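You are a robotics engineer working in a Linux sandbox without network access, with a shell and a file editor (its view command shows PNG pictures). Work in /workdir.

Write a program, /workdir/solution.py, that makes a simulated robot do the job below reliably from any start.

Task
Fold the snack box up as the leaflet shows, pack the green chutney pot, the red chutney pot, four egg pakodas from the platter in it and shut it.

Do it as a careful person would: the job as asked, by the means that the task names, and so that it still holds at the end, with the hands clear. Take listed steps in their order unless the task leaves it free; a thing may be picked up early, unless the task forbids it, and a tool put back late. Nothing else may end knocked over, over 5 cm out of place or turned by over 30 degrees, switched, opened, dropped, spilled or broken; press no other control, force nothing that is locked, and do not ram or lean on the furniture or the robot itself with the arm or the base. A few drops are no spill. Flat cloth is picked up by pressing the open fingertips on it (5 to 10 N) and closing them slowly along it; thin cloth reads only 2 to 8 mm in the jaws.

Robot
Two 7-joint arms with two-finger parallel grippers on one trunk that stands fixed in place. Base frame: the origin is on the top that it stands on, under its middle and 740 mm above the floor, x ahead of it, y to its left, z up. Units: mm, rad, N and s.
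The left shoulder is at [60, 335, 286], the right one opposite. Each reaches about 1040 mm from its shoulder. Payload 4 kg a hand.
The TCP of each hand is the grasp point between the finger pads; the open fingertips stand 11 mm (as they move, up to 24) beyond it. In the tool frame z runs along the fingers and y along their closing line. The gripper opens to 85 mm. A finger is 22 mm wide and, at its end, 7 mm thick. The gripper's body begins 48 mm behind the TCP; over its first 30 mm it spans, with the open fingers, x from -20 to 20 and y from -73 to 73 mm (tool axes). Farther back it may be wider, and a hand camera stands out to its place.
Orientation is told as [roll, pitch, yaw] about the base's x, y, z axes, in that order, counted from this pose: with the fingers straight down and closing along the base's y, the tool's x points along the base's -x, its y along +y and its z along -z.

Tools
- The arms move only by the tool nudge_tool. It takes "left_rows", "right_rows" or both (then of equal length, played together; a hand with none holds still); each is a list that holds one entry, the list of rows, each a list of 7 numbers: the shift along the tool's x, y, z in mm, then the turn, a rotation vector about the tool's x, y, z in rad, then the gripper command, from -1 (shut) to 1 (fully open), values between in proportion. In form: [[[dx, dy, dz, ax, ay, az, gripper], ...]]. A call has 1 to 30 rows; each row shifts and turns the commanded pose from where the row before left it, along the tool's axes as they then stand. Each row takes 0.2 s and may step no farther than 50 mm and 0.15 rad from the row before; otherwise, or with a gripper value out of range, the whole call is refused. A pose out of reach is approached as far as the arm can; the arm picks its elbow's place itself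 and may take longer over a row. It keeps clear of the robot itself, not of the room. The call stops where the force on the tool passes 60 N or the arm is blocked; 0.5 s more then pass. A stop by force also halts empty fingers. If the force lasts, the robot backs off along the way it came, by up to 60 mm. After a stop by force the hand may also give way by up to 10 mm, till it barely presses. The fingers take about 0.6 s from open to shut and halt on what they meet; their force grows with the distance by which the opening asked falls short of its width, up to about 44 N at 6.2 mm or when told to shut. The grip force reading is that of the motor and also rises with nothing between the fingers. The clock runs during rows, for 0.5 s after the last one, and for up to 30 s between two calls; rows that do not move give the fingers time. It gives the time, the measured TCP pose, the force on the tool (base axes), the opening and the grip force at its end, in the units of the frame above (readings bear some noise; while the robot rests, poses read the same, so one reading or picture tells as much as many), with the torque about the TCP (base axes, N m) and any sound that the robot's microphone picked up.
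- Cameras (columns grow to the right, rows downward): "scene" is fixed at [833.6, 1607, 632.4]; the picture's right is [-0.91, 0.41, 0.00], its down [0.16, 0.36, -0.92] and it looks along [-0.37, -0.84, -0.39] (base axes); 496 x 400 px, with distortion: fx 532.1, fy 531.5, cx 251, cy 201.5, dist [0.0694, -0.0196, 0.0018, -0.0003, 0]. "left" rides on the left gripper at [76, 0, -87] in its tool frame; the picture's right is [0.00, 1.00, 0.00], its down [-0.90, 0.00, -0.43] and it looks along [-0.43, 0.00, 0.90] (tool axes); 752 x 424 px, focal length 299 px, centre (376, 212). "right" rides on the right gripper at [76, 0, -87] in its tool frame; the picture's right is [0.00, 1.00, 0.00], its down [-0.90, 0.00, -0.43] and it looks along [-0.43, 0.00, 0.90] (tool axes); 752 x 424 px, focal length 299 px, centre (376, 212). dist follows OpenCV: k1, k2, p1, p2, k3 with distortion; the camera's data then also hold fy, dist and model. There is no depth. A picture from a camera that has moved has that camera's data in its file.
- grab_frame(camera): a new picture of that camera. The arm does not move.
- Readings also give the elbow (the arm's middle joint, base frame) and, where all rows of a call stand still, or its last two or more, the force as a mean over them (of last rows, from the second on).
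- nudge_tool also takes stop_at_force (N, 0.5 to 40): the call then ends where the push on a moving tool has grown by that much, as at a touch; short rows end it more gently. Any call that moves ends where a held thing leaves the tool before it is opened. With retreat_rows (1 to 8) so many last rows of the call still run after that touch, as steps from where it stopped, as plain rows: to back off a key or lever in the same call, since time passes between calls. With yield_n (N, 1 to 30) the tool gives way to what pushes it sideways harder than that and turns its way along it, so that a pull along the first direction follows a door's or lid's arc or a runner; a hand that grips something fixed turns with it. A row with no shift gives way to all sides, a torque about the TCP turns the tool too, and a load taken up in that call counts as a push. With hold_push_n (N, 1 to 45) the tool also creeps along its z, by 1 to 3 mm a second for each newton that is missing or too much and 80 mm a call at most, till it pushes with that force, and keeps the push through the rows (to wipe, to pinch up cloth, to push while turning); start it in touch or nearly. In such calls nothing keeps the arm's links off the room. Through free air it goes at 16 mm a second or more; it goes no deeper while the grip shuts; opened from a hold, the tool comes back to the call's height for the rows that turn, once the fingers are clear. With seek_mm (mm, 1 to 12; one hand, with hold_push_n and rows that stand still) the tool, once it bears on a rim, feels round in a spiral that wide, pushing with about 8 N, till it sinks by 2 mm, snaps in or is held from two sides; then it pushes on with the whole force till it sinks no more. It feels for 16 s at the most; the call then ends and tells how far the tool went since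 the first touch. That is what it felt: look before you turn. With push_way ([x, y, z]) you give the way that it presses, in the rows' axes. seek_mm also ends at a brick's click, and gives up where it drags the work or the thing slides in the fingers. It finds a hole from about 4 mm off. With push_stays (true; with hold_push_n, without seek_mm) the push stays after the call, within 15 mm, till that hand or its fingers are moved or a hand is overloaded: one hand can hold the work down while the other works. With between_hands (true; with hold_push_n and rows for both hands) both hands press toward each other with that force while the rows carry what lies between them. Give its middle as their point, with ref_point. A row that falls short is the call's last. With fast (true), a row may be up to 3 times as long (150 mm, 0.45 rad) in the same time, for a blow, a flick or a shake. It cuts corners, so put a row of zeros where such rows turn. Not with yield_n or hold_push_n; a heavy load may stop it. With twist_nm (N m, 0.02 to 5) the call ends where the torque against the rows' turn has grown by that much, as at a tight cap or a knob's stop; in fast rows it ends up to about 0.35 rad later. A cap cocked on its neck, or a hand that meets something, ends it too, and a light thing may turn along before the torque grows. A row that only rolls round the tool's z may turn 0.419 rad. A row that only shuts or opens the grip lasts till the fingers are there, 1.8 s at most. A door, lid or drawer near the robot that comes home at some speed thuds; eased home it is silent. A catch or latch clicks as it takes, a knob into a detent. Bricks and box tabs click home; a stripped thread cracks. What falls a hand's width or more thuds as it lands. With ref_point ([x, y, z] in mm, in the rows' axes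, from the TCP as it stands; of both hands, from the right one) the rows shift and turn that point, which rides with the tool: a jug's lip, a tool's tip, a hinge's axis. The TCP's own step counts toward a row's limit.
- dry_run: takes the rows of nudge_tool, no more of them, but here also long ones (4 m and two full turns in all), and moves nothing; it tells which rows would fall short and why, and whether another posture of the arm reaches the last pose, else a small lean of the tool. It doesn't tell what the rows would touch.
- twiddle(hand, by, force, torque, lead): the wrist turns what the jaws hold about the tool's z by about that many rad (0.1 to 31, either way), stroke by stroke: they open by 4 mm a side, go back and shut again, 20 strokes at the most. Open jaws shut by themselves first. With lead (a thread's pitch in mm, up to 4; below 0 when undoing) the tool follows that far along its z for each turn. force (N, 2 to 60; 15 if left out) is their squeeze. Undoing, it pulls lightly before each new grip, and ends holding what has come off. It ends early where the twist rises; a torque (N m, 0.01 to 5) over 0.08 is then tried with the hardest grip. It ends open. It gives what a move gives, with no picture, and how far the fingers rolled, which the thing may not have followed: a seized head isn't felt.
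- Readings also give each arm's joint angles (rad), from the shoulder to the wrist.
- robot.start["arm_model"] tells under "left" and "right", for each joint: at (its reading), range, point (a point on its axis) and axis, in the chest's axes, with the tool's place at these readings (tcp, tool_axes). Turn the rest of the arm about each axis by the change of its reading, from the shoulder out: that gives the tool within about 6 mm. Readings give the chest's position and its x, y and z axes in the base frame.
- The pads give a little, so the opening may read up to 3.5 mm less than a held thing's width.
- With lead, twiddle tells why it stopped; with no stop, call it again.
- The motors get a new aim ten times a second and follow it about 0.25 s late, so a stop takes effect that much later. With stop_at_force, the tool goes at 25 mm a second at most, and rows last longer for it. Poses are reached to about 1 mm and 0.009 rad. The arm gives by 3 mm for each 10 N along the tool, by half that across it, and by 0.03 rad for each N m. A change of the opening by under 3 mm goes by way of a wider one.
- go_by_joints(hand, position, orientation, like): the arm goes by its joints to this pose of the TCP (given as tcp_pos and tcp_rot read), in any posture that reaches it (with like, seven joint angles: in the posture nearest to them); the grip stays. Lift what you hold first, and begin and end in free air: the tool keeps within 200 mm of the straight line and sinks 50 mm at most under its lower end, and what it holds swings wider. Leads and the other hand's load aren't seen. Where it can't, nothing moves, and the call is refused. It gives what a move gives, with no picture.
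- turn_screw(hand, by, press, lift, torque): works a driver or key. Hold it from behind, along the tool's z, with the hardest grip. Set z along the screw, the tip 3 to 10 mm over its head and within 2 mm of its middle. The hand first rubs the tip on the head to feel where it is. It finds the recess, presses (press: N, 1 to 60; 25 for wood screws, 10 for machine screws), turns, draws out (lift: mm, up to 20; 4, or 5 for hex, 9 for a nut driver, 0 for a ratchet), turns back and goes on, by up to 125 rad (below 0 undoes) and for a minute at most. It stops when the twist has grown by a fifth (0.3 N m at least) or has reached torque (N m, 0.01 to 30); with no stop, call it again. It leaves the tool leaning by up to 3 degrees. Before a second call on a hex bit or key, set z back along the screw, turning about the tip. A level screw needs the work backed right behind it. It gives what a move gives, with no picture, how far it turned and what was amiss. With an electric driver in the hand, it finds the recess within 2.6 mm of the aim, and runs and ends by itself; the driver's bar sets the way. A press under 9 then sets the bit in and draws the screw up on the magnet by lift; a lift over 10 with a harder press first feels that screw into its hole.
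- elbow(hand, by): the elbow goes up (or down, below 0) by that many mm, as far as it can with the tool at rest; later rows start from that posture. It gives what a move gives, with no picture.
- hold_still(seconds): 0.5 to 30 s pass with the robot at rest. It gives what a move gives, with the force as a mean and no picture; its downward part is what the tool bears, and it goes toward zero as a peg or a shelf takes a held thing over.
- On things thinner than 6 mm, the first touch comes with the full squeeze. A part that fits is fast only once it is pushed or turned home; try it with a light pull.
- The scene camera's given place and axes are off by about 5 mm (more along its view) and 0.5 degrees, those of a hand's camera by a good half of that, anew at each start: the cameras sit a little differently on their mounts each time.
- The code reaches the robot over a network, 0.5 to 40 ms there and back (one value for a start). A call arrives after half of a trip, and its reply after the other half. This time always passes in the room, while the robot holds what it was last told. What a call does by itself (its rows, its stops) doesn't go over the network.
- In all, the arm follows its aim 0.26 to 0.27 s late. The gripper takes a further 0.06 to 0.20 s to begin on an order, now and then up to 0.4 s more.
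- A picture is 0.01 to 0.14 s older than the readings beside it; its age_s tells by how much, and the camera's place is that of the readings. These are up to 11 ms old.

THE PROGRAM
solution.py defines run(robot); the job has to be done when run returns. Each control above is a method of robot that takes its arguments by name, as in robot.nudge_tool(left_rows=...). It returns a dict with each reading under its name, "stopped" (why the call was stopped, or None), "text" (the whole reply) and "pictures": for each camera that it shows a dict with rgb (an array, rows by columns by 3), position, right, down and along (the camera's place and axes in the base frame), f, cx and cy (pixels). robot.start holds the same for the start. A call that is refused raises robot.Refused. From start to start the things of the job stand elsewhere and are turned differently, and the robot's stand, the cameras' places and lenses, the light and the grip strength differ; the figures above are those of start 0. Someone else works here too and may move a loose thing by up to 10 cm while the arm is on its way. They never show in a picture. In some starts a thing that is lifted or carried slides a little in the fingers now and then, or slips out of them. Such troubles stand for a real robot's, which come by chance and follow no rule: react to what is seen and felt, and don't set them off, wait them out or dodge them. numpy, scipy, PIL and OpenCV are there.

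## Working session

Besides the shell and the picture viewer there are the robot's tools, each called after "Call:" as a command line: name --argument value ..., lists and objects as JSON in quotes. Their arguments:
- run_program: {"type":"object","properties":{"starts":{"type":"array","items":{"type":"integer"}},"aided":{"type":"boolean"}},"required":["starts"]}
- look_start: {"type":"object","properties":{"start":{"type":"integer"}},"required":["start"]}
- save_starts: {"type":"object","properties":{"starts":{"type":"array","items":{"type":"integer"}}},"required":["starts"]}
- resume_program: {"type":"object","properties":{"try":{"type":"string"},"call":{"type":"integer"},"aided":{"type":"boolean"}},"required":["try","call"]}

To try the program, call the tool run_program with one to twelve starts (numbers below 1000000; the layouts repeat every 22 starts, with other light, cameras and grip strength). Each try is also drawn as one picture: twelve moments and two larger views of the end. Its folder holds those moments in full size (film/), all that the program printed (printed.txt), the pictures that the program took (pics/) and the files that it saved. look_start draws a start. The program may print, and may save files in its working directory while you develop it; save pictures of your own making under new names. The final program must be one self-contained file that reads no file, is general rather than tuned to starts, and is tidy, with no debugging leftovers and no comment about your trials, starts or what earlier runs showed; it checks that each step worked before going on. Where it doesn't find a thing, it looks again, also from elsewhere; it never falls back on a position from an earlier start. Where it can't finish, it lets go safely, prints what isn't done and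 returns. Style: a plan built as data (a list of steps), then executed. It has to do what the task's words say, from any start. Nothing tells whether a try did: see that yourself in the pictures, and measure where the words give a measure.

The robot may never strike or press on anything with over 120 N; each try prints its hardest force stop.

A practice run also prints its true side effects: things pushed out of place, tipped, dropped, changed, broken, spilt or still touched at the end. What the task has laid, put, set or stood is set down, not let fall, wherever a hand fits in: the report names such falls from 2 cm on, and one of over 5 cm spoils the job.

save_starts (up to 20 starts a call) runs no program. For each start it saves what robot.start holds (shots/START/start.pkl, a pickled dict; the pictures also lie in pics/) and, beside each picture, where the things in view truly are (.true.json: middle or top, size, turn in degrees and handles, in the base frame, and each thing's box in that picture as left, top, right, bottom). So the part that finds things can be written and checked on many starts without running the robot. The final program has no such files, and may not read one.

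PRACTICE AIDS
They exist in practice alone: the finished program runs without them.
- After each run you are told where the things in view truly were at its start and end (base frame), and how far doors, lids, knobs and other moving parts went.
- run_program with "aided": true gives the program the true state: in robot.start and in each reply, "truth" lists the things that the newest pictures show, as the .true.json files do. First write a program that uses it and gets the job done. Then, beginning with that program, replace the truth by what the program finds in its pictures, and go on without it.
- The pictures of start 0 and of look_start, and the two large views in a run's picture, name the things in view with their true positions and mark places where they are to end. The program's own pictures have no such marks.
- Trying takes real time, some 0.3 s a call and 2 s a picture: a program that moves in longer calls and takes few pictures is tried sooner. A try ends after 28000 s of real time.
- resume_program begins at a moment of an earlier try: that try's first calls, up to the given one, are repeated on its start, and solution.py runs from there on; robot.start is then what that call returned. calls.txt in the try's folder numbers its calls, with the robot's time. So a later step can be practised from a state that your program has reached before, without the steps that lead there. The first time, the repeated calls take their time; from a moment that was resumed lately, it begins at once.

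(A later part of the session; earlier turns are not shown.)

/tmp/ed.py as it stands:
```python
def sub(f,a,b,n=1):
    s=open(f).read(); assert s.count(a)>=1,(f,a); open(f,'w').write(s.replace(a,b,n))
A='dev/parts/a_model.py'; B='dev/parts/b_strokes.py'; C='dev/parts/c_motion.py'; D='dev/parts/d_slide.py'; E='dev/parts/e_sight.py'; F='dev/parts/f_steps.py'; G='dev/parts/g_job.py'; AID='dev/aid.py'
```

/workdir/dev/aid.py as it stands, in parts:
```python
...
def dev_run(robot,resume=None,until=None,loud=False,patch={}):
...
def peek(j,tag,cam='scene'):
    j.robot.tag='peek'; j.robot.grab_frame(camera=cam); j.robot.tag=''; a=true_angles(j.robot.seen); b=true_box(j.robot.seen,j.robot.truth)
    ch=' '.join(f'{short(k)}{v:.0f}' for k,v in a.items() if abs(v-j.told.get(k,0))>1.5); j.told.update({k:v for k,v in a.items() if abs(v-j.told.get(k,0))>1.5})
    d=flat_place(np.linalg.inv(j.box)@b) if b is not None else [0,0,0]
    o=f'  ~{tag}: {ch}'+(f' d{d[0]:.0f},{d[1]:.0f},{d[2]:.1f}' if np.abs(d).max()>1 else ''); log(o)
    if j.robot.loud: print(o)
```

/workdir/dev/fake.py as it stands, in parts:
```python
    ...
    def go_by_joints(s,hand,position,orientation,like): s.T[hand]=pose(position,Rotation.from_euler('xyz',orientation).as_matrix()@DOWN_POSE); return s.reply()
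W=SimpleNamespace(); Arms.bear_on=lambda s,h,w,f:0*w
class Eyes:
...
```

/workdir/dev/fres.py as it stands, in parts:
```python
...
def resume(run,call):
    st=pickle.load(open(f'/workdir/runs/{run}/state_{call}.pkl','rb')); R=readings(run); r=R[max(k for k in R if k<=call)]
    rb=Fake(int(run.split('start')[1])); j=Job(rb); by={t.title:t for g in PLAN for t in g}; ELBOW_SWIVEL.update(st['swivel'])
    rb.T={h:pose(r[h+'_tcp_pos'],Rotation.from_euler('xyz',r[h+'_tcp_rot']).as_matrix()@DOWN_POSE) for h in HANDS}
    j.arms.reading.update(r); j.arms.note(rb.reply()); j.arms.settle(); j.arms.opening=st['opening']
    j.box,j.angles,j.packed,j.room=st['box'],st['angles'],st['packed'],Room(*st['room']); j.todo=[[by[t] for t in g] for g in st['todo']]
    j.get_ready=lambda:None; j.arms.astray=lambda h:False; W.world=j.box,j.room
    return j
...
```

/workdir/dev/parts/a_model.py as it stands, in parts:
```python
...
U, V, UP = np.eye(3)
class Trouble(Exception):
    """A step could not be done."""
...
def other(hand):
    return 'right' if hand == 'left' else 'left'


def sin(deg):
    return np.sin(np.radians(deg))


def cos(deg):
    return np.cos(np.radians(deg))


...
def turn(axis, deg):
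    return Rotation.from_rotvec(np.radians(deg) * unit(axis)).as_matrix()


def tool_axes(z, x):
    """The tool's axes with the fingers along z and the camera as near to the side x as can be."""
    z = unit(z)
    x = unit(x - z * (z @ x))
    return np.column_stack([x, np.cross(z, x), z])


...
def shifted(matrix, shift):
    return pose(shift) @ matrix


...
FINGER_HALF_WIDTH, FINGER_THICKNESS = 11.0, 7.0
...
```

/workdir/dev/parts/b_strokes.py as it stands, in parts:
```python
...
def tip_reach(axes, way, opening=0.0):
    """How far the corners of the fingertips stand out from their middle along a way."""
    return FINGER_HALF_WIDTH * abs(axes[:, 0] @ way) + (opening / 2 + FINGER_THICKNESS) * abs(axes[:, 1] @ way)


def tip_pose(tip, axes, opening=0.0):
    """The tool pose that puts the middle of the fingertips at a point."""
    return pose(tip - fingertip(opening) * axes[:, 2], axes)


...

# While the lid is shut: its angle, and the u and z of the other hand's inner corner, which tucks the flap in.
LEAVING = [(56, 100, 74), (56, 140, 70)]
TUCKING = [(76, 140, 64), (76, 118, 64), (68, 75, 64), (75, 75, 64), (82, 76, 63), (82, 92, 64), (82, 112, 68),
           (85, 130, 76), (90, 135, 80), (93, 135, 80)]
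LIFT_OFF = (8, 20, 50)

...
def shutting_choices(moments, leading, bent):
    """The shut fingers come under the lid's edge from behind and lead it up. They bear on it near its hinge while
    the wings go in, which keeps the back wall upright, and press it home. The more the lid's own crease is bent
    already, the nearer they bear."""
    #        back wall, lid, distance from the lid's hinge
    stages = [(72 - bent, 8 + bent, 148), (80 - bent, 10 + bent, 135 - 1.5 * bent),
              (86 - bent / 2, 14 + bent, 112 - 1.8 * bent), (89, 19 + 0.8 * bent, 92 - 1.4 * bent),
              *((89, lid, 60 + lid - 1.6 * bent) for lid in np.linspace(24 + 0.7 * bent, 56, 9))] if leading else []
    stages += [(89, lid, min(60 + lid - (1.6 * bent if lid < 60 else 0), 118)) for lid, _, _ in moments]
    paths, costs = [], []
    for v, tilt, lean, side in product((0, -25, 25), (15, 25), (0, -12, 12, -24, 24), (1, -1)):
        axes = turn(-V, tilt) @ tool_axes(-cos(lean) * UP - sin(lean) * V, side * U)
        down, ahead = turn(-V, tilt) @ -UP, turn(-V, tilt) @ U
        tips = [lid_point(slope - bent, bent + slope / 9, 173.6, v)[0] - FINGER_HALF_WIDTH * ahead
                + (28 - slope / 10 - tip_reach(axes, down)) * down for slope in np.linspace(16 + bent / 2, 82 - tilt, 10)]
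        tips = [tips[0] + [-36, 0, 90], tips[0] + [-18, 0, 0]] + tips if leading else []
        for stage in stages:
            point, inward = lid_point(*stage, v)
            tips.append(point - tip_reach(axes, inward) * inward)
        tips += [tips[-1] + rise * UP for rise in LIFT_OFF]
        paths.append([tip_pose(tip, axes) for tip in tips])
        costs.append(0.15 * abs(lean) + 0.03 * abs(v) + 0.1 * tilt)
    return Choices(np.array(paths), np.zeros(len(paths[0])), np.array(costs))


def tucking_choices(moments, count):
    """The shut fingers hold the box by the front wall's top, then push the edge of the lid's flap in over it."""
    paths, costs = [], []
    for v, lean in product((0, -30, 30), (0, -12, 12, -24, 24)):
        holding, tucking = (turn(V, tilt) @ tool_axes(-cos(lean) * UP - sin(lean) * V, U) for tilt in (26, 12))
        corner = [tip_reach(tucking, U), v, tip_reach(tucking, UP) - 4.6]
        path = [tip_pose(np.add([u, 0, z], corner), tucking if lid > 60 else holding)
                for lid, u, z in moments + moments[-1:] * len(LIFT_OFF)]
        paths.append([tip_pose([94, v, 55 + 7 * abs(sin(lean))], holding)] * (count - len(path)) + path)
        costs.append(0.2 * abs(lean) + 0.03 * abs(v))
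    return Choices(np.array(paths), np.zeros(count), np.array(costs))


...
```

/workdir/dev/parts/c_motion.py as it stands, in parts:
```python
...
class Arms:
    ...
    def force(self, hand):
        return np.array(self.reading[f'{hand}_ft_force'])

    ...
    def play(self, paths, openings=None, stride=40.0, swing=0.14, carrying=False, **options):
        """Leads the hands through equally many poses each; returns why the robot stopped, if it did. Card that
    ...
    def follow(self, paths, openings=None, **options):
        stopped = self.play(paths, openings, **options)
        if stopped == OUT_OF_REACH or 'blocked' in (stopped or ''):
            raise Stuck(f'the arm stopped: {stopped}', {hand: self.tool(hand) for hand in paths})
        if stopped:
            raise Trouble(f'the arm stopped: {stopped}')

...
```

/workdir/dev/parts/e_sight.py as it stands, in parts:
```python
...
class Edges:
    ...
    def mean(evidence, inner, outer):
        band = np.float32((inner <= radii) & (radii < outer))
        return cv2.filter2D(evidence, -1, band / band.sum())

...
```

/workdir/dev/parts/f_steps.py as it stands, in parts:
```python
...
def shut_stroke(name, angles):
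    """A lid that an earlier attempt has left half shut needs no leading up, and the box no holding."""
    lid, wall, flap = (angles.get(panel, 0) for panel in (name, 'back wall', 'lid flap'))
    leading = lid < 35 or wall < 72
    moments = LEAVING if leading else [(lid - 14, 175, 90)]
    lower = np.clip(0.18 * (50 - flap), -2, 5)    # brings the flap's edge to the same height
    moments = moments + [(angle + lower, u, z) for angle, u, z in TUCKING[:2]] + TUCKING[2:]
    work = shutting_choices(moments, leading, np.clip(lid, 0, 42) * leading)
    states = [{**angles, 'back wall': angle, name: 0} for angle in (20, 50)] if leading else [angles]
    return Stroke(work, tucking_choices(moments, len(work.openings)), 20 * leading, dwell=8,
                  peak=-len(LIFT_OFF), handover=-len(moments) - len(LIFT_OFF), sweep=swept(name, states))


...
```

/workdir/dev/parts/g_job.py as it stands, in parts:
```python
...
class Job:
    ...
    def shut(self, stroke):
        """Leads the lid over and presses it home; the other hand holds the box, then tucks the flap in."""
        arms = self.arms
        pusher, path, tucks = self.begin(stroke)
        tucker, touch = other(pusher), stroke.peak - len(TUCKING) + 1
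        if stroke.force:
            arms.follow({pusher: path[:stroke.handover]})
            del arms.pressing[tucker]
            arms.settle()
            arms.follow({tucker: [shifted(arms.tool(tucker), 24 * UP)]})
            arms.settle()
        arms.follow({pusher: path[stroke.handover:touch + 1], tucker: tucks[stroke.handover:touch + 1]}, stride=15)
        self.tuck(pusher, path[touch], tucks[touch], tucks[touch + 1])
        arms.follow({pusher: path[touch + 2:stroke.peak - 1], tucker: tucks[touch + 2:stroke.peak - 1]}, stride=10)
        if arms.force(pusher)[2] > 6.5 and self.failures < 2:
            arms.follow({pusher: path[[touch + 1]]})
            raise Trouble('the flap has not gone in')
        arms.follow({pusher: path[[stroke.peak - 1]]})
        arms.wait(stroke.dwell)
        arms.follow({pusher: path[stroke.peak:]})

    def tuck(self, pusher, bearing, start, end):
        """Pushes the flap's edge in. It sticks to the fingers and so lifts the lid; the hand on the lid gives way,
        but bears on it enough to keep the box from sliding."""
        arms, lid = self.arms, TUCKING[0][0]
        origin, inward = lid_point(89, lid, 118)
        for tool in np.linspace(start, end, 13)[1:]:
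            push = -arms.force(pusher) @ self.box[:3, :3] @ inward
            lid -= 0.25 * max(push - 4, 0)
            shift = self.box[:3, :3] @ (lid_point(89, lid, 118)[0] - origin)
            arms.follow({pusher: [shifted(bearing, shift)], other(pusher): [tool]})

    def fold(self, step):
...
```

```bash
cd /workdir; cat /tmp/fr.txt; cut -c1-250 /tmp/fake1.txt; cat > /tmp/e2.py <<'E'
exec(open('/tmp/ed.py').read())
sub(B,'''TUCKING = [(76, 140, 64), (76, 118, 64), (68, 75, 64), (75, 75, 64), (82, 76, 63), (82, 92, 64), (82, 112, 68),
           (85, 130, 76), (90, 135, 80), (93, 135, 80)]''','''TUCKING = [(69, 140, 74), (69, 116, 74), (64, 74, 66), (75, 74, 66), (82, 75, 65), (82, 92, 66), (82, 112, 68),
           (85, 130, 76), (90, 135, 80), (93, 135, 80)]''')
sub(G,'''        if arms.force(pusher)[2] > 6.5 and self.failures < 2:
            arms.follow({pusher: path[[touch + 1]]})''','''        if arms.force(pusher)[2] > 6.5 + self.failures:
            arms.follow({pusher: path[[touch + 1]]})''')
sub(G,'''        arms, lid = self.arms, TUCKING[0][0]
''','''        arms, tucker, lid, felt = self.arms, other(pusher), TUCKING[0][0], []
''')
sub(G,'''            arms.follow({pusher: [shifted(bearing, shift)], other(pusher): [tool]})
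''','''            arms.follow({pusher: [shifted(bearing, shift)], tucker: [tool]})
            felt.append(arms.force(tucker) @ self.box[:3, 0])
        if np.mean(felt[-4:]) < 1.1 - 0.2 * self.failures:
            arms.follow({tucker: [shifted(start, 8 * UP)]})
            raise Trouble('the flap has slipped off the fingers')
''')
E
python /tmp/e2.py; cat > solution.py <<'E'
exec(open('/workdir/dev/aid.py').read())
PZ,TU,TZ=-5,4,4
def begin(j,stroke):
    w,p,t=Job.__mro__[1].begin(j,stroke); p[stroke.handover:-7]=shifted(p[stroke.handover:-7],PZ*UP); t[stroke.handover:]=shifted(t[stroke.handover:],TZ*UP+TU*j.box[:3,0]); return w,p,t
def tuck(j,*a):
    peek(j,'before'); j.robot.loud=True
    try: Job.__mro__[1].tuck(j,*a)
    finally: peek(j,'after')
def stop(j,s): j.failures=99; peek(j,"end"); raise Trouble("dev stop")
def inspect(j,*a): peek(j,'shut'); raise Trouble('x')
def run(robot):
    dev_run(robot,resume=('076_start30',491),patch=dict(tuck=tuck,recover=stop,begin=begin,inspect=inspect))
E
```

```text
ok cpu 24s [L241,648,96] lf lw rw [L241,488,-90] bw p p p p p p l
ok cpu 43s [R235,10,-88] rbe lbe [R215,330,80] rw lw lf [R195,90,146] bw p p p p p p l
0 ok sim 583s calls 317 pics 141 cpu 95s [L275,460,52] rw lw [L415,420,16] rfe lfe iw fw [R275,360,34] fw [L495,460,10] rbe [L315,480,-92] lbe [L235,320,-116] lf rw lw bw [L315,480,-98] p p p p p p l
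1 ok sim 597s calls 320 pics 133 cpu 94s [R163,213,-60] lw rw [R243,213,-96] lfe rfe iw fw fw [R243,13,-90] rbe lbe lf lw [R243,373,90] rw [L203,73,162] bw p p p p p p l
2 ok sim 609s calls 324 pics 137 cpu 72s [L239,448,-56] rw lw lfe rfe iw fw [L279,348,34] fw [L279,308,-104] rbe [L319,368,46] lbe [L219,228,-98] lf lw rw bw [L339,548,-62] p p p p p p l
3 ok sim 571s calls 315 pics 137 cpu 67s [L227,352,-1] lw rw [L487,352,-1] lfe rfe iw fw fw [L507,352,-13] rbe [L367,372,35] lbe [L507,352,-13] rw lf lw bw p p p p p p [L247,472,-79] l
4 ok sim 553s calls 304 pics 125 cpu 42s [R162,-158,56] rw lw [L222,-78,80] lfe rfe iw fw fw lbe rbe [R182,42,92] rw lf lw bw p p p p p p l
5 ok sim 603s calls 322 pics 141 cpu 79s [L227,440,-41] rw lw [L287,360,37] rfe [L247,420,-35] lfe iw fw fw [L267,300,-113] rbe [L287,420,55] lbe [L267,300,-113] lf rw lw bw [L367,460,-101] p p p p p p l
6 ok sim 575s calls 320 pics 137 cpu 63s [L245,341,-4] rw lw [R305,321,26] rfe [R285,401,-34] lfe iw fw fw [R405,361,-28] rbe lbe [L265,281,-100] lf lw rw bw [L325,501,-64] p p p p p p l
7 ok sim 601s calls 327 pics 141 cpu 87s [L222,372,2] lw rw [R302,352,38] rfe [L202,432,-28] lfe iw fw fw [L262,312,-106] rbe [L362,372,32] lbe [L242,312,-112] lf rw lw bw [L302,472,-112] p p p p p p l
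8 ok sim 626s calls 336 pics 145 cpu 73s lw rw [R326,314,34] rfe [L266,434,-44] lfe iw fw fw [L226,214,-128] rbe [L246,534,-98] [L266,554,130] lbe [L246,514,-104] [L246,254,-98] lf rw lw bw [L366,434,-80] p p p p p p l
crease the lid's flap: there is no free way for the hands
get set: there is no free way for the hands
get set: there is no free way for the hands
get set: there is no free way for the hands
get set: there is no free way for the hands
get set: there is no free way for the hands
get set: there is no free way for the hands
9 ok sim 885s calls 472 pics 174 cpu 255s [L117,-162,59] lw [L117,-182,47] rw [L137,-182,59] lfe [L157,-202,65] rfe iw fw fw [L197,-62,65] rbe [R197,-42,77] lbe [L-83,-182,107] [L-103,-222,161] [R-103,-222,-163] lf rw lw [R-43,-202,-163] bw [R-103,-2
10 ok sim 574s calls 306 pics 133 cpu 52s [L239,435,-39] rw lw lfe [L299,335,27] rfe iw fw fw [L279,495,-87] lbe rbe [L219,275,-111] lf rw lw bw [L319,475,-93] p p p p p p l
11 ok sim 602s calls 338 pics 141 cpu 69s [L253,363,-5] rw lw [R333,343,31] rfe [L273,423,-41] lfe iw fw fw [R373,323,-65] rbe [L273,423,55] lbe [L273,303,-107] lf rw lw bw [L353,463,-83] p p p p p p l
12 ok sim 559s calls 307 pics 133 cpu 47s [L257,338,-5] lw rw [R317,318,31] rfe [R377,398,-11] lfe iw fw fw rbe lbe [L557,358,-5] lw rw lf bw p p p p p p [L277,458,-71] l
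13 ok sim 604s calls 329 pics 141 cpu 80s [L234,354,1] lw rw [R294,354,31] rfe [L274,434,-53] lfe iw fw fw [L254,214,-119] rbe [L294,394,61] lbe [L274,234,-119] lf lw rw bw [L354,454,-77] p p p p p p l
14 ok sim 621s calls 333 pics 141 cpu 67s [L295,461,50] rw lw [L235,441,-58] lfe rfe iw fw [L275,361,38] fw [L235,281,-112] rbe [L275,321,38] lbe [L235,301,-112] lf rw lw bw [L315,481,-100] p p p p p p l
15 ok sim 633s calls 334 pics 141 cpu 83s [L218,360,9] lw rw [L258,440,-51] lfe [L278,360,33] rfe iw fw fw [L238,200,-111] rbe [L318,400,57] lbe [L238,200,-117] lf lw rw bw [L338,500,-81] p p p p p p l
16 ok sim 615s calls 325 pics 137 cpu 79s [L242,437,-41] rw lw lfe [L282,337,31] rfe iw fw fw [L202,177,-113] rbe [L362,377,37] lbe [L222,217,-107] lf rw lw bw [L302,477,-107] p p p p p p l
17 ok sim 599s calls 325 pics 137 cpu 70s [L245,362,-3] lw rw [R305,342,33] rfe [L285,422,-45] lfe iw fw fw [L265,222,-111] rbe [L285,542,93] lbe lf lw rw [L365,462,-81] bw p p p p p p l
18 ok sim 609s calls 327 pics 137 cpu 54s [L261,436,53] rw lw [L201,436,-31] lfe [L281,356,35] rfe iw fw fw [L341,476,-73] lbe rbe [L301,656,95] lf lw rw [L321,476,-91] bw p p p p p p l
19 ok sim 579s calls 311 pics 133 cpu 58s [L313,428,-60] rw lw lfe rfe iw fw fw [L233,208,-126] rbe [L433,368,24] lbe [L253,248,-114] lf rw lw bw [L373,448,-96] p p p p p p l
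20 ok sim 668s calls 377 pics 149 cpu 62s [L219,400,18] lw rw [L239,480,-66] rfe [L219,440,-48] lfe [L239,480,-24] iw fw fw [L279,500,-12] rbe [L259,520,-84] lbe [L359,420,18] rw lw [L239,600,90] lf [L239,500,-84] bw p p p p p p l
```

Call:
resume_program --try "076_start30" --call 491 --aided true

```text
start 30: the program ran to its end; ended at 820 s after 37 calls; force stops 1, the hardest at 64 N; side effects: none; picture: runs/078_start30/film.png
truly, at the start (base frame, mm): snack box middle [266.0, 394.0, 2.0], turned 112.0 degrees; green chutney pot middle [663.0, 569.0, 26.0], turned -129.0 degrees; snack box inside top [264.0, 394.0, 3.0], turned 112.0 degrees; red chutney pot middle [614.0, 508.0, 26.0], turned -129.0 degrees; egg pakoda middle [490.0, 610.0, 25.0], turned 121.0 degrees; egg pakoda middle [598.0, 622.0, 25.0], turned -169.0 degrees; egg pakoda middle [540.0, 670.0, 25.0], turned 51.0 degrees; egg pakoda middle [549.0, 562.0, 25.0], turned -99.0 degrees; snack box right front ear middle [334.0, 542.0, 2.0], turned to -0.0 degrees (shut 90.0, open 0.0); snack box inner wall middle [431.0, 459.0, 2.0], turned to -0.0 degrees (shut 90.0, open 0.0); snack box wall top middle [403.0, 449.0, 2.0], turned to -0.0 degrees (shut 90.0, open 0.0); snack box front wall middle [376.0, 438.0, 2.0], turned to -0.0 degrees (shut 90.0, open 0.0); platter middle [578.0, 588.0, 6.0], turned -129.0 degrees; snack box right side middle [224.0, 499.0, 2.0], turned to 0.0 degrees (shut 90.0, open 0.0); snack box leaflet middle [442.0, 99.0, 133.0], turned -145.0 degrees; snack box left front ear middle [416.0, 332.0, 2.0], turned to -0.0 degrees (shut 90.0, open 0.0)
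truly, at the end (base frame, mm): snack box middle [345.0, 458.0, 2.0], turned 8.0 degrees; snack box lid middle [344.0, 468.0, 76.0], turned to 79.2 degrees (shut 90.0, open 0.0); snack box lid flap middle [357.0, 380.0, 76.0], turned to 89.6 degrees (shut 90.0, open 0.0); snack box wall top middle [358.0, 370.0, 55.0], turned to 88.1 degrees (shut 90.0, open 0.0); snack box left lid wing middle [264.0, 448.0, 57.0], turned to 90.3 degrees (shut 90.0, open 0.0); snack box right lid wing middle [426.0, 472.0, 57.0], turned to 89.8 degrees (shut 90.0, open 0.0); snack box front wall middle [359.0, 367.0, 28.0], turned to 89.4 degrees (shut 90.0, open 0.0); snack box inner wall middle [358.0, 374.0, 29.0], turned to 91.1 degrees (shut 90.0, open 0.0); snack box left side middle [259.0, 445.0, 28.0], turned to 89.0 degrees (shut 90.0, open 0.0); snack box right side middle [431.0, 470.0, 28.0], turned to 89.0 degrees (shut 90.0, open 0.0); snack box back wall middle [332.0, 550.0, 28.0], turned to 86.3 degrees (shut 90.0, open 0.0); snack box leaflet middle [442.0, 99.0, 133.0], turned -145.0 degrees; platter middle [579.0, 589.0, 6.0], turned -130.0 degrees
truly, parts that move: snack box right front ear turns from 90 (shut) to 0 (open) degrees: -0 at the start, -0 to -0 on the way, -0 at the end; snack box inner wall turns from 90 (shut) to 0 (open) degrees: -0 at the start, -0 to 98.7 on the way, 91.1 at the end; snack box wall top turns from 90 (shut) to 0 (open) degrees: -0 at the start, -0 to 88.1 on the way, 88.1 at the end; snack box front wall turns from 90 (shut) to 0 (open) degrees: -0 at the start, -0 to 90.5 on the way, 89.4 at the end; snack box right side turns from 90 (shut) to 0 (open) degrees: 0 at the start, 0 to 89 on the way, 89 at the end; snack box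 left front ear turns from 90 (shut) to 0 (open) degrees: -0 at the start, -0 to -0 on the way, -0 at the end; snack box left side turns from 90 (shut) to 0 (open) degrees: 88.7 at the start, 88.7 to 89 on the way, 89 at the end; snack box right back ear turns from 90 (shut) to 0 (open) degrees: 83.6 at the start, 83.6 to 83.6 on the way, 83.6 at the end
#511 t806 nudg1 | L 16,-0,98 F-0,0,-0 w0 g30 de16 | R 128,-31,75 F-0,-0,-0 w0 g29 de50 
#512 t807 nudg1 | L 16,-0,98 F0,-0,-0 w0 g30 de16 | R 125,-31,75 F-0,-1,-0 w0 g28 de50 
#513 t808 nudg1 | L 16,-0,98 F0,1,1 w0 g30 de16 | R 122,-31,74 F1,-0,-0 w0 g29 de53 
#514 t808 nudg1 | L 16,-0,98 F-0,0,1 w0 g30 de16 | R 117,-31,74 F0,0,0 w0 g28 de50 
#515 t809 nudg1 | L 16,-0,98 F-1,-1,1 w0 g30 de16 | R 115,-31,73 F1,0,0 w0 g30 de51 
#516 t810 nudg1 | L 15,0,99 F-3,-1,3 w0 g30 de16 | R 112,-31,71 F3,-0,1 w0 g30 de49 
#517 t810 nudg1 | L 14,1,99 F-4,-0,6 w0 g30 de16 | R 109,-30,69 F5,-1,1 w0 g30 de50 
#518 t811 nudg1 | L 14,1,101 F-4,0,4 w0 g30 de15 | R 106,-30,68 F4,-1,-0 w0 g30 de48 
#519 t812 nudg1 | L 13,1,102 F-4,0,5 w0 g30 de15 | R 102,-29,67 F4,-0,-2 w0 g29 de47 
#520 t813 nudg1 | L 13,1,102 F-4,0,4 w0 g30 de17 | R 98,-29,68 F4,0,0 w0 g30 de49 
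#521 t814 nudg1 | L 13,1,102 F-2,-1,4 w0 g30 de14 | R 94,-30,68 F2,1,0 w0 g30 de45 
#522 t814 nudg1 | L 13,1,102 F-3,-1,2 w0 g31 de14 | R 89,-30,68 F3,-0,-0 w0 g30 de48 
  ~after: lf96 bw89 d-1,1,0.1
#524 t818 nudg12 | L 19,1,87 F-0,-1,8 w0 g30 de15 | R 149,-29,82 F-0,0,-0 w0 g28 de56 stopped in row 12 (left hand): the force on the tool passed its limit at 64 N (the readings are from after the
shut the lid with its flaps inside: the arm stopped: stopped in row 12 (left hand): the force on the tool passed its limit at 64 N (the readings are from after the stop); the commanded pose is now the measured one
  ~end: l79 lf90 wt88 iw91 bw86 d-3,2,-0.8
shut the lid with its flaps inside: dev stop
#526 t818 nudg1 | L 18,0,102 F-1,-1,-0 w0 g33 de13 
#527 t819 nudg1 | R 149,-29,97 F-0,1,0 w0 g28 de56 
#528 t820 elbo0 | R 148,-29,97 F-1,-1,0 w0 g29 de8 
Stopped, since too many attempts have failed. Not done: shut the lid with its flaps inside
 [t820, 113s]
```

```bash
cd /workdir; cat > /tmp/e3.py <<'E'
exec(open('/tmp/ed.py').read())
s=open(B).read(); a=s.index("# While the lid is shut"); b=s.index("LIFT_OFF = ")
s=s[:a]+'''# While the lid is shut: its angle; the u and z of the other hand's inner corner, which tucks the flap in; its tilt.
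LEAVING = [(56, 100, 74, 26), (56, 140, 74, 26)]
TUCKING = [(69, 140, 74, 12), (69, 116, 74, 12), (64, 74, 67, 12), (72, 70, 68, 22), (78, 70, 68, 22), (81, 73, 68, 22),
           (81, 92, 69, 22), (82, 135, 80, 22), (90, 135, 80, 22), (93, 135, 80, 22)]
'''+s[b:]
a=s.index("        holding, tucking = (turn"); b=s.index("        costs.append(0.2 * abs(lean) + 0.03 * abs(v))")
s=s[:a]+'''        upright, path = tool_axes(-cos(lean) * UP - sin(lean) * V, U), []
        for _, u, z, tilt in moments + moments[-1:] * len(LIFT_OFF):
            axes = turn(V, tilt) @ upright
            rise = tip_reach(axes, UP) - 2 * FINGER_HALF_WIDTH * sin(tilt)
            path.append(tip_pose([u + tip_reach(axes, U), v, z + rise], axes))
        paths.append([tip_pose([94, v, 55 + 7 * abs(sin(lean))], turn(V, 26) @ upright)] * (count - len(path)) + path)
'''+s[b:]
s=s.replace("for lid, _, _ in moments]","for lid, *_ in moments]"); open(B,'w').write(s)
sub(F,"[(lid - 14, 175, 90)]","[(lid - 14, 175, 90, 12)]")
sub(F,"[(angle + lower, u, z) for angle, u, z in TUCKING[:2]]","[(angle + lower, *corner) for angle, *corner in TUCKING[:2]]")
sub(G,'''        arms.follow({pusher: path[touch + 2:stroke.peak - 1], tucker: tucks[touch + 2:stroke.peak - 1]}, stride=10)
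        if arms.force(pusher)[2] > 6.5 + self.failures:
            arms.follow({pusher: path[[touch + 1]]})
''','''        arms.follow({pusher: path[touch + 2:stroke.peak - 2], tucker: tucks[touch + 2:stroke.peak - 2]}, stride=10)
        bar = 6.5 + self.failures
        if (arms.force(pusher)[2] > bar or arms.play({pusher: path[[stroke.peak - 2]]}, stop_at_force=bar - 1)
                or arms.force(pusher)[2] > bar):
            arms.follow({pusher: path[[touch + 1]]})
''')
E
python /tmp/e3.py; sed -i 's/:-7\]/:-10]/g' solution.py; cut -c1-250 /tmp/fake1.txt | tail -1; OMP_NUM_THREADS=1 python dev/fres.py 076_start30:491
```

```text
21 ok sim 584s calls 317 pics 137 cpu 53s rw lw [R334,343,32] rfe [L274,423,-40] lfe iw fw fw [L254,283,-100] rbe [L354,383,38] lbe [L234,283,-106] lf rw lw bw [L314,483,-88] p p p p p p l
shut the lid with its flaps inside: the flap has slipped off the fingersTraceback (most recent call last):
  File "/workdir/dev/fres.py", line 26, in <module>
    for a in sys.argv[1:]: r,c=a.split(':'); go(resume(r,int(c)))
                                             ~~^^^^^^^^^^^^^^^^^^
  File "/workdir/dev/fres.py", line 22, in go
    try: j.work(); res='ok'
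         ~~~~~~^^
  File "/tmp/built_1000.py", line 2447, in work
    if not (self.failures and self.recover(step)):
                              ~~~~~~~~~~~~^^^^^^
  File "/tmp/built_1000.py", line 2432, in recover
    if self.arms.astray(hand, 170 if self.failures < 2 else 110):
       ~~~~~~~~~~~~~~~~^^^^^^^^^^^^^^^^^^^^^^^^^^^^^^^^^^^^^^^^^
TypeError: resume.<locals>.<lambda>() takes 1 positional argument but 2 were given
```

Call:
resume_program --try "076_start30" --call 491 --aided true

```text
start 30: the program ran to its end; ended at 834 s after 42 calls; force stops 0; side effects: none; picture: runs/079_start30/film.png
truly, at the start (base frame, mm): snack box middle [266.0, 394.0, 2.0], turned 112.0 degrees; green chutney pot middle [663.0, 569.0, 26.0], turned -129.0 degrees; snack box inside top [264.0, 394.0, 3.0], turned 112.0 degrees; red chutney pot middle [614.0, 508.0, 26.0], turned -129.0 degrees; egg pakoda middle [490.0, 610.0, 25.0], turned 121.0 degrees; egg pakoda middle [598.0, 622.0, 25.0], turned -169.0 degrees; egg pakoda middle [540.0, 670.0, 25.0], turned 51.0 degrees; egg pakoda middle [549.0, 562.0, 25.0], turned -99.0 degrees; snack box right front ear middle [334.0, 542.0, 2.0], turned to -0.0 degrees (shut 90.0, open 0.0); snack box inner wall middle [431.0, 459.0, 2.0], turned to -0.0 degrees (shut 90.0, open 0.0); snack box wall top middle [403.0, 449.0, 2.0], turned to -0.0 degrees (shut 90.0, open 0.0); snack box front wall middle [376.0, 438.0, 2.0], turned to -0.0 degrees (shut 90.0, open 0.0); platter middle [578.0, 588.0, 6.0], turned -129.0 degrees; snack box right side middle [224.0, 499.0, 2.0], turned to 0.0 degrees (shut 90.0, open 0.0); snack box leaflet middle [442.0, 99.0, 133.0], turned -145.0 degrees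; snack box left front ear middle [416.0, 332.0, 2.0], turned to -0.0 degrees (shut 90.0, open 0.0)
truly, at the end (base frame, mm): snack box middle [345.0, 455.0, 2.0], turned 10.0 degrees; snack box wall top middle [360.0, 368.0, 55.0], turned to 79.9 degrees (shut 90.0, open 0.0); snack box lid middle [344.0, 462.0, 52.0], turned to 93.9 degrees (shut 90.0, open 0.0); snack box front wall middle [361.0, 365.0, 28.0], turned to 89.6 degrees (shut 90.0, open 0.0); snack box inner wall middle [359.0, 372.0, 30.0], turned to 99.5 degrees (shut 90.0, open 0.0); snack box lid flap middle [359.0, 376.0, 28.0], turned to 85.5 degrees (shut 90.0, open 0.0); snack box right lid wing middle [426.0, 473.0, 31.0], turned to 89.4 degrees (shut 90.0, open 0.0); snack box left lid wing middle [264.0, 446.0, 31.0], turned to 90.0 degrees (shut 90.0, open 0.0); snack box right side middle [431.0, 470.0, 28.0], turned to 89.6 degrees (shut 90.0, open 0.0); snack box left side middle [260.0, 441.0, 28.0], turned to 89.6 degrees (shut 90.0, open 0.0); snack box back wall middle [330.0, 547.0, 28.0], turned to 87.7 degrees (shut 90.0, open 0.0); snack box leaflet middle [442.0, 99.0, 133.0], turned -145.0 degrees; platter middle [579.0, 589.0, 6.0], turned -130.0 degrees
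truly, parts that move: snack box right front ear turns from 90 (shut) to 0 (open) degrees: -0 at the start, -0 to -0 on the way, -0 at the end; snack box inner wall turns from 90 (shut) to 0 (open) degrees: -0 at the start, -0 to 99.5 on the way, 99.5 at the end; snack box wall top turns from 90 (shut) to 0 (open) degrees: -0 at the start, -0 to 80.6 on the way, 79.9 at the end; snack box front wall turns from 90 (shut) to 0 (open) degrees: -0 at the start, -0 to 90.4 on the way, 89.6 at the end; snack box right side turns from 90 (shut) to 0 (open) degrees: 0 at the start, 0 to 89.6 on the way, 89.6 at the end; snack box left front ear turns from 90 (shut) to 0 (open) degrees: -0 at the start, -0 to -0 on the way, -0 at the end; snack box left side turns from 90 (shut) to 0 (open) degrees: 88.7 at the start, 88.7 to 89.6 on the way, 89.6 at the end; snack box right back ear turns from 90 (shut) to 0 (open) degrees: 83.6 at the start, 83.6 to 83.6 on the way, 83.6 at the end
#512 t810 nudg1 | L 16,1,97 F0,-0,-0 w0 g30 de14 | R 128,-2,75 F-0,-1,-0 w0 g29 de26 
#513 t810 nudg1 | L 16,1,97 F-0,0,0 w0 g30 de14 | R 124,-2,75 F-1,0,0 w0 g29 de24 
#514 t811 nudg1 | L 16,1,97 F0,-0,2 w0 g30 de14 | R 122,-3,75 F1,1,-0 w0 g28 de23 
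#515 t812 nudg1 | L 16,1,97 F-0,-0,1 w0 g30 de14 | R 118,-1,74 F0,1,0 w0 g29 de26 
#516 t812 nudg1 | L 15,1,98 F-2,-0,2 w0 g30 de16 | R 115,-2,73 F2,1,-0 w0 g30 de25 
#517 t813 nudg1 | L 15,1,98 F-3,0,3 w0 g30 de15 | R 113,-2,71 F2,0,-1 w0 g30 de26 
#518 t814 nudg1 | L 14,2,99 F-4,-1,4 w0 g30 de16 | R 109,-1,70 F3,0,0 w0 g30 de23 
#519 t815 nudg1 | L 13,2,101 F-4,1,4 w0 g30 de16 | R 106,-1,68 F4,0,-0 w0 g30 de26 
#520 t816 nudg1 | L 13,2,101 F-4,0,4 w0 g30 de16 | R 102,-1,68 F5,-0,-1 w0 g29 de23 
#521 t816 nudg1 | L 13,1,101 F-3,1,4 w0 g30 de14 | R 97,-1,70 F3,-1,-0 w0 g29 de23 
#522 t817 nudg1 | L 13,1,101 F-2,1,3 w0 g30 de14 | R 93,-1,69 F4,0,0 w0 g30 de21 
#523 t818 nudg1 | L 13,1,101 F-2,-0,4 w0 g30 de14 | R 90,-1,68 F3,-0,-1 w0 g30 de22 
  ~after: lf96
#525 t821 nudg12 | L 24,1,77 F-1,0,2 w0 g30 de15 | R 149,-1,81 F-1,-1,-0 w0 g29 de14 
#526 t822 nudg1 | L 25,2,62 F1,1,1 w0 g30 de15 
#527 t823 nudg1 | L 24,1,56 F1,-0,3 w0 g30 de14 
#528 t831 hold0 | L 24,1,56 F-0,0,3 w0 g30 de14 | R 149,-1,80 F-1,-1,-0 w0 g29 de13 
#529 t832 nudg3 | L 25,2,105 F1,-1,0 w0 g32 de16 
  ~shut: l94 lf86
shut the lid with its flaps inside: x
  ~end: 
shut the lid with its flaps inside: dev stop
#532 t833 nudg1 | L 25,3,120 F-0,-0,0 w0 g33 de13 
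#533 t834 nudg1 | R 149,-1,94 F-0,-0,0 w0 g29 de14 
Stopped, since too many attempts have failed. Not done: shut the lid with its flaps inside
 [t834, 125s]
```

```bash
cd /workdir; sed -i 's/PZ,TU,TZ=-5,4,4/PZ,TU,TZ=4,-4,-4/' solution.py; sed -i 's/astray=lambda h:False/astray=lambda h,l=0:False/' dev/fres.py; sed -i 's/^W=SimpleNamespace();/Job.tuck=lambda j,p,b,s,e:j.arms.follow({other(p):[e]})\nW=SimpleNamespace();/' dev/fake.py; grep -A8 "^8 ok" /tmp/fake1.txt | tail -1 | cut -c240-600; (OMP_NUM_THREADS=1 python dev/fake.py 9 1 4 > /tmp/fake2.txt 2>&1 &)
```

```text
w [R-103,-262,-151] [R217,-562,167] [R217,-502,89] p p p p p p l
```

Call:
resume_program --try "076_start30" --call 491 --aided true

```text
start 30: the program ran to its end; ended at 834 s after 42 calls; force stops 0; side effects: none; picture: runs/080_start30/film.png
truly, at the start (base frame, mm): snack box middle [266.0, 394.0, 2.0], turned 112.0 degrees; green chutney pot middle [663.0, 569.0, 26.0], turned -129.0 degrees; snack box inside top [264.0, 394.0, 3.0], turned 112.0 degrees; red chutney pot middle [614.0, 508.0, 26.0], turned -129.0 degrees; egg pakoda middle [490.0, 610.0, 25.0], turned 121.0 degrees; egg pakoda middle [598.0, 622.0, 25.0], turned -169.0 degrees; egg pakoda middle [540.0, 670.0, 25.0], turned 51.0 degrees; egg pakoda middle [549.0, 562.0, 25.0], turned -99.0 degrees; snack box right front ear middle [334.0, 542.0, 2.0], turned to -0.0 degrees (shut 90.0, open 0.0); snack box inner wall middle [431.0, 459.0, 2.0], turned to -0.0 degrees (shut 90.0, open 0.0); snack box wall top middle [403.0, 449.0, 2.0], turned to -0.0 degrees (shut 90.0, open 0.0); snack box front wall middle [376.0, 438.0, 2.0], turned to -0.0 degrees (shut 90.0, open 0.0); platter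 middle [578.0, 588.0, 6.0], turned -129.0 degrees; snack box right side middle [224.0, 499.0, 2.0], turned to 0.0 degrees (shut 90.0, open 0.0); snack box leaflet middle [442.0, 99.0, 133.0], turned -145.0 degrees; snack box left front ear middle [416.0, 332.0, 2.0], turned to -0.0 degrees (shut 90.0, open 0.0)
truly, at the end (base frame, mm): snack box middle [345.0, 456.0, 2.0], turned 10.0 degrees; snack box wall top middle [361.0, 369.0, 55.0], turned to 80.2 degrees (shut 90.0, open 0.0); snack box lid middle [345.0, 461.0, 51.0], turned to 92.3 degrees (shut 90.0, open 0.0); snack box front wall middle [361.0, 366.0, 28.0], turned to 89.6 degrees (shut 90.0, open 0.0); snack box inner wall middle [360.0, 373.0, 30.0], turned to 98.9 degrees (shut 90.0, open 0.0); snack box lid flap middle [359.0, 376.0, 26.0], turned to 87.9 degrees (shut 90.0, open 0.0); snack box right lid wing middle [426.0, 473.0, 30.0], turned to 89.7 degrees (shut 90.0, open 0.0); snack box left lid wing middle [264.0, 444.0, 30.0], turned to 90.4 degrees (shut 90.0, open 0.0); snack box right side middle [431.0, 471.0, 28.0], turned to 89.5 degrees (shut 90.0, open 0.0); snack box left side middle [260.0, 441.0, 28.0], turned to 89.5 degrees (shut 90.0, open 0.0); snack box back wall middle [330.0, 546.0, 28.0], turned to 89.8 degrees (shut 90.0, open 0.0); snack box leaflet middle [442.0, 99.0, 133.0], turned -145.0 degrees; platter middle [579.0, 589.0, 6.0], turned -130.0 degrees
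truly, parts that move: snack box right front ear turns from 90 (shut) to 0 (open) degrees: -0 at the start, -0 to -0 on the way, -0 at the end; snack box inner wall turns from 90 (shut) to 0 (open) degrees: -0 at the start, -0 to 98.9 on the way, 98.9 at the end; snack box wall top turns from 90 (shut) to 0 (open) degrees: -0 at the start, -0 to 80.6 on the way, 80.2 at the end; snack box front wall turns from 90 (shut) to 0 (open) degrees: -0 at the start, -0 to 90.2 on the way, 89.6 at the end; snack box right side turns from 90 (shut) to 0 (open) degrees: 0 at the start, 0 to 89.5 on the way, 89.5 at the end; snack box left front ear turns from 90 (shut) to 0 (open) degrees: -0 at the start, -0 to -0 on the way, -0 at the end; snack box left side turns from 90 (shut) to 0 (open) degrees: 88.7 at the start, 88.7 to 89.5 on the way, 89.5 at the end; snack box right back ear turns from 90 (shut) to 0 (open) degrees: 83.6 at the start, 83.6 to 83.6 on the way, 83.6 at the end
#512 t809 nudg1 | L 15,1,108 F-0,0,1 w0 g30 de13 | R 119,-1,68 F-0,0,-0 w0 g29 de27 
#513 t810 nudg1 | L 15,1,108 F0,-0,1 w0 g30 de13 | R 116,-2,68 F1,0,0 w0 g29 de24 
#514 t811 nudg1 | L 15,1,108 F-0,0,-0 w0 g30 de13 | R 113,-2,68 F0,0,0 w0 g28 de24 
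#515 t812 nudg1 | L 15,1,108 F0,-1,-0 w0 g30 de13 | R 109,-1,67 F0,0,1 w0 g29 de23 
#516 t812 nudg1 | L 15,1,108 F-1,-0,3 w0 g30 de14 | R 106,-1,66 F2,0,-0 w0 g30 de26 
#517 t813 nudg1 | L 14,1,109 F-3,-0,4 w0 g30 de14 | R 104,-1,64 F4,-1,1 w0 g30 de25 
#518 t814 nudg1 | L 13,1,110 F-5,-0,4 w0 g30 de15 | R 100,-0,62 F5,-1,-0 w0 g30 de25 
#519 t815 nudg1 | L 12,1,110 F-5,0,6 w0 g30 de16 | R 97,-0,60 F5,-0,1 w0 g30 de23 
#520 t815 nudg1 | L 11,1,112 F-6,1,6 w0 g30 de18 | R 93,-0,60 F6,-2,0 w0 g30 de23 
#521 t816 nudg1 | L 11,1,113 F-5,-0,6 w0 g30 de16 | R 90,0,60 F4,1,0 w0 g30 de25 
#522 t817 nudg1 | L 11,1,113 F-3,0,4 w0 g30 de15 | R 85,-0,61 F3,-1,1 w0 g30 de20 
#523 t818 nudg1 | L 11,1,113 F-3,-1,3 w0 g29 de15 | R 82,-0,60 F3,-1,0 w0 g30 de22 
  ~after: lf96 d-0,1,0.7
#525 t820 nudg12 | L 23,2,76 F-1,-1,1 w0 g30 de13 | R 141,0,74 F0,0,-1 w0 g28 de14 
#526 t822 nudg1 | L 24,1,62 F0,1,1 w0 g30 de13 
#527 t822 nudg1 | L 25,1,56 F1,1,1 w0 g30 de11 
#528 t831 hold0 | L 24,1,56 F1,-0,1 w0 g29 de11 | R 140,-1,73 F-0,0,-0 w0 g29 de14 
#529 t832 nudg3 | L 25,3,104 F-1,0,0 w0 g32 de16 
  ~shut: l92 lf88 d-1,1,0.7
shut the lid with its flaps inside: x
  ~end:  d-1,1,0.7
shut the lid with its flaps inside: dev stop
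#532 t833 nudg1 | L 25,3,119 F-0,-0,0 w0 g32 de15 
#533 t834 nudg1 | R 139,-1,88 F-0,-1,0 w0 g29 de8 
Stopped, since too many attempts have failed. Not done: shut the lid with its flaps inside
 [t834, 146s]
```

```bash
cd /workdir; cat /tmp/fake2.txt | cut -c1-330; awk 'length>120 {print FILENAME":"FNR": "$0}' dev/parts/*.py; sed -n 140,370p dev/parts/e_sight.py | grep -c . 
```

```text
dev/parts/b_strokes.py:218:                 + (28 - slope / 10 - tip_reach(axes, down)) * down for slope in np.linspace(16 + bent / 2, 82 - tilt, 10)]
dev/parts/c_motion.py:251:             aim = ends[0] + rng.uniform(0, 1, (2, 1)) * (ends[1] - ends[0]) + spread * rng.normal([0, 1, 0, 0, 1, 0], 1, (2, 6))
dev/parts/e_sight.py:78:         colours = np.log(cv2.GaussianBlur(rgb, (0, 0), 0.7) + 8) @ np.float32([[1 / 3, 1, 0], [1 / 3, -1, 1], [1 / 3, 0, -1]])
dev/parts/e_sight.py:98:         return np.where(local[..., 2:] > 10, local[..., :2] / np.maximum(local[..., 2:], 10), 9) * self.lens.diagonal()[:2] + self.lens[:2, 2]
dev/parts/e_sight.py:142:     return np.vstack([inner, outer]), np.r_[np.full(len(inner), 0.5 / len(inner)), np.full(len(outer), -0.5 / len(outer))]
dev/parts/e_sight.py:147:     grid = np.stack(np.meshgrid(np.arange(-480, 330, step), np.arange(-280, 281, step), [CARD / 2], indexing='ij'), -1)[:, :, 0]
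dev/parts/e_sight.py:194:     axes = [centre + step * np.arange(-(half // step), half // step + 1) for centre, half, step in zip(middle, span, steps)]
dev/parts/e_sight.py:231:                 rows += [(index, start + (end - start) * (k + 0.5) / count, along, out, not hinged) for k in range(count)]
dev/parts/e_sight.py:494:                                   card_pattern((np.linalg.inv(rough) @ view[0].place)[:3, 3], angles))[0] for view in views]
dev/parts/e_sight.py:517:     return (place, angles) if well_seen([view for view in views if view[0].camera in HANDS], place, angles, 25) else None
dev/parts/f_steps.py:133:           LOCKED | {'left wall': 89, 'right wall': 89}, mishaps=({'front wall': 53, 'wall top': 45, 'inner wall': 74},))],
dev/parts/g_job.py:88:             pose(SHOULDER[idle] * [1, 1, 0] + reach * level(azimuth) + height * UP, tool_axes(-UP, level(azimuth + roll)))
dev/parts/g_job.py:95:         passing = sphere_gap(self.underway(idle, spots), BODY_RADII, self.underway(worker, tools[:1]), BODY_RADII).min(0)
dev/parts/g_job.py:134:         shown = {'floor'}.union(*(family(name) | {PANELS[name].parent} for name in panels or ['left wall', 'right wall']))
dev/parts/g_job.py:265:         return Stroke(packing_choices(SLOTS), hands=[hand for hand in HANDS if reach[hand] >= min(0, max(reach.values()))])
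180
```

```bash
cd /workdir; cat /tmp/fake2.txt | tail -20; ps aux | grep fake | head; awk 'length>120 {print FILENAME": "FNR}' dev/parts/*.py; wc -l dev/parts/*.py; cat solution.py | head -30
```

```text
agent    13640  0.0  0.0   4320  2656 ?        S    12:25   0:00 grep fake
dev/parts/b_strokes.py: 218
dev/parts/c_motion.py: 251
dev/parts/e_sight.py: 78
dev/parts/e_sight.py: 98
dev/parts/e_sight.py: 142
dev/parts/e_sight.py: 147
dev/parts/e_sight.py: 194
dev/parts/e_sight.py: 231
dev/parts/e_sight.py: 494
dev/parts/e_sight.py: 517
dev/parts/f_steps.py: 133
dev/parts/g_job.py: 88
dev/parts/g_job.py: 95
dev/parts/g_job.py: 134
dev/parts/g_job.py: 265
   382 dev/parts/a_model.py
   384 dev/parts/b_strokes.py
   306 dev/parts/c_motion.py
   122 dev/parts/d_slide.py
   585 dev/parts/e_sight.py
   147 dev/parts/f_steps.py
   544 dev/parts/g_job.py
  2470 total
exec(open('/workdir/dev/aid.py').read())
PZ,TU,TZ=4,-4,-4
def begin(j,stroke):
    w,p,t=Job.__mro__[1].begin(j,stroke); p[stroke.handover:-10]=shifted(p[stroke.handover:-10],PZ*UP); t[stroke.handover:]=shifted(t[stroke.handover:],TZ*UP+TU*j.box[:3,0]); return w,p,t
def tuck(j,*a):
    peek(j,'before'); j.robot.loud=True
    try: Job.__mro__[1].tuck(j,*a)
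    finally: peek(j,'after')
def stop(j,s): j.failures=99; peek(j,"end"); raise Trouble("dev stop")
def inspect(j,*a): peek(j,'shut'); raise Trouble('x')
def run(robot):
    dev_run(robot,resume=('076_start30',491),patch=dict(tuck=tuck,recover=stop,begin=begin,inspect=inspect))
```

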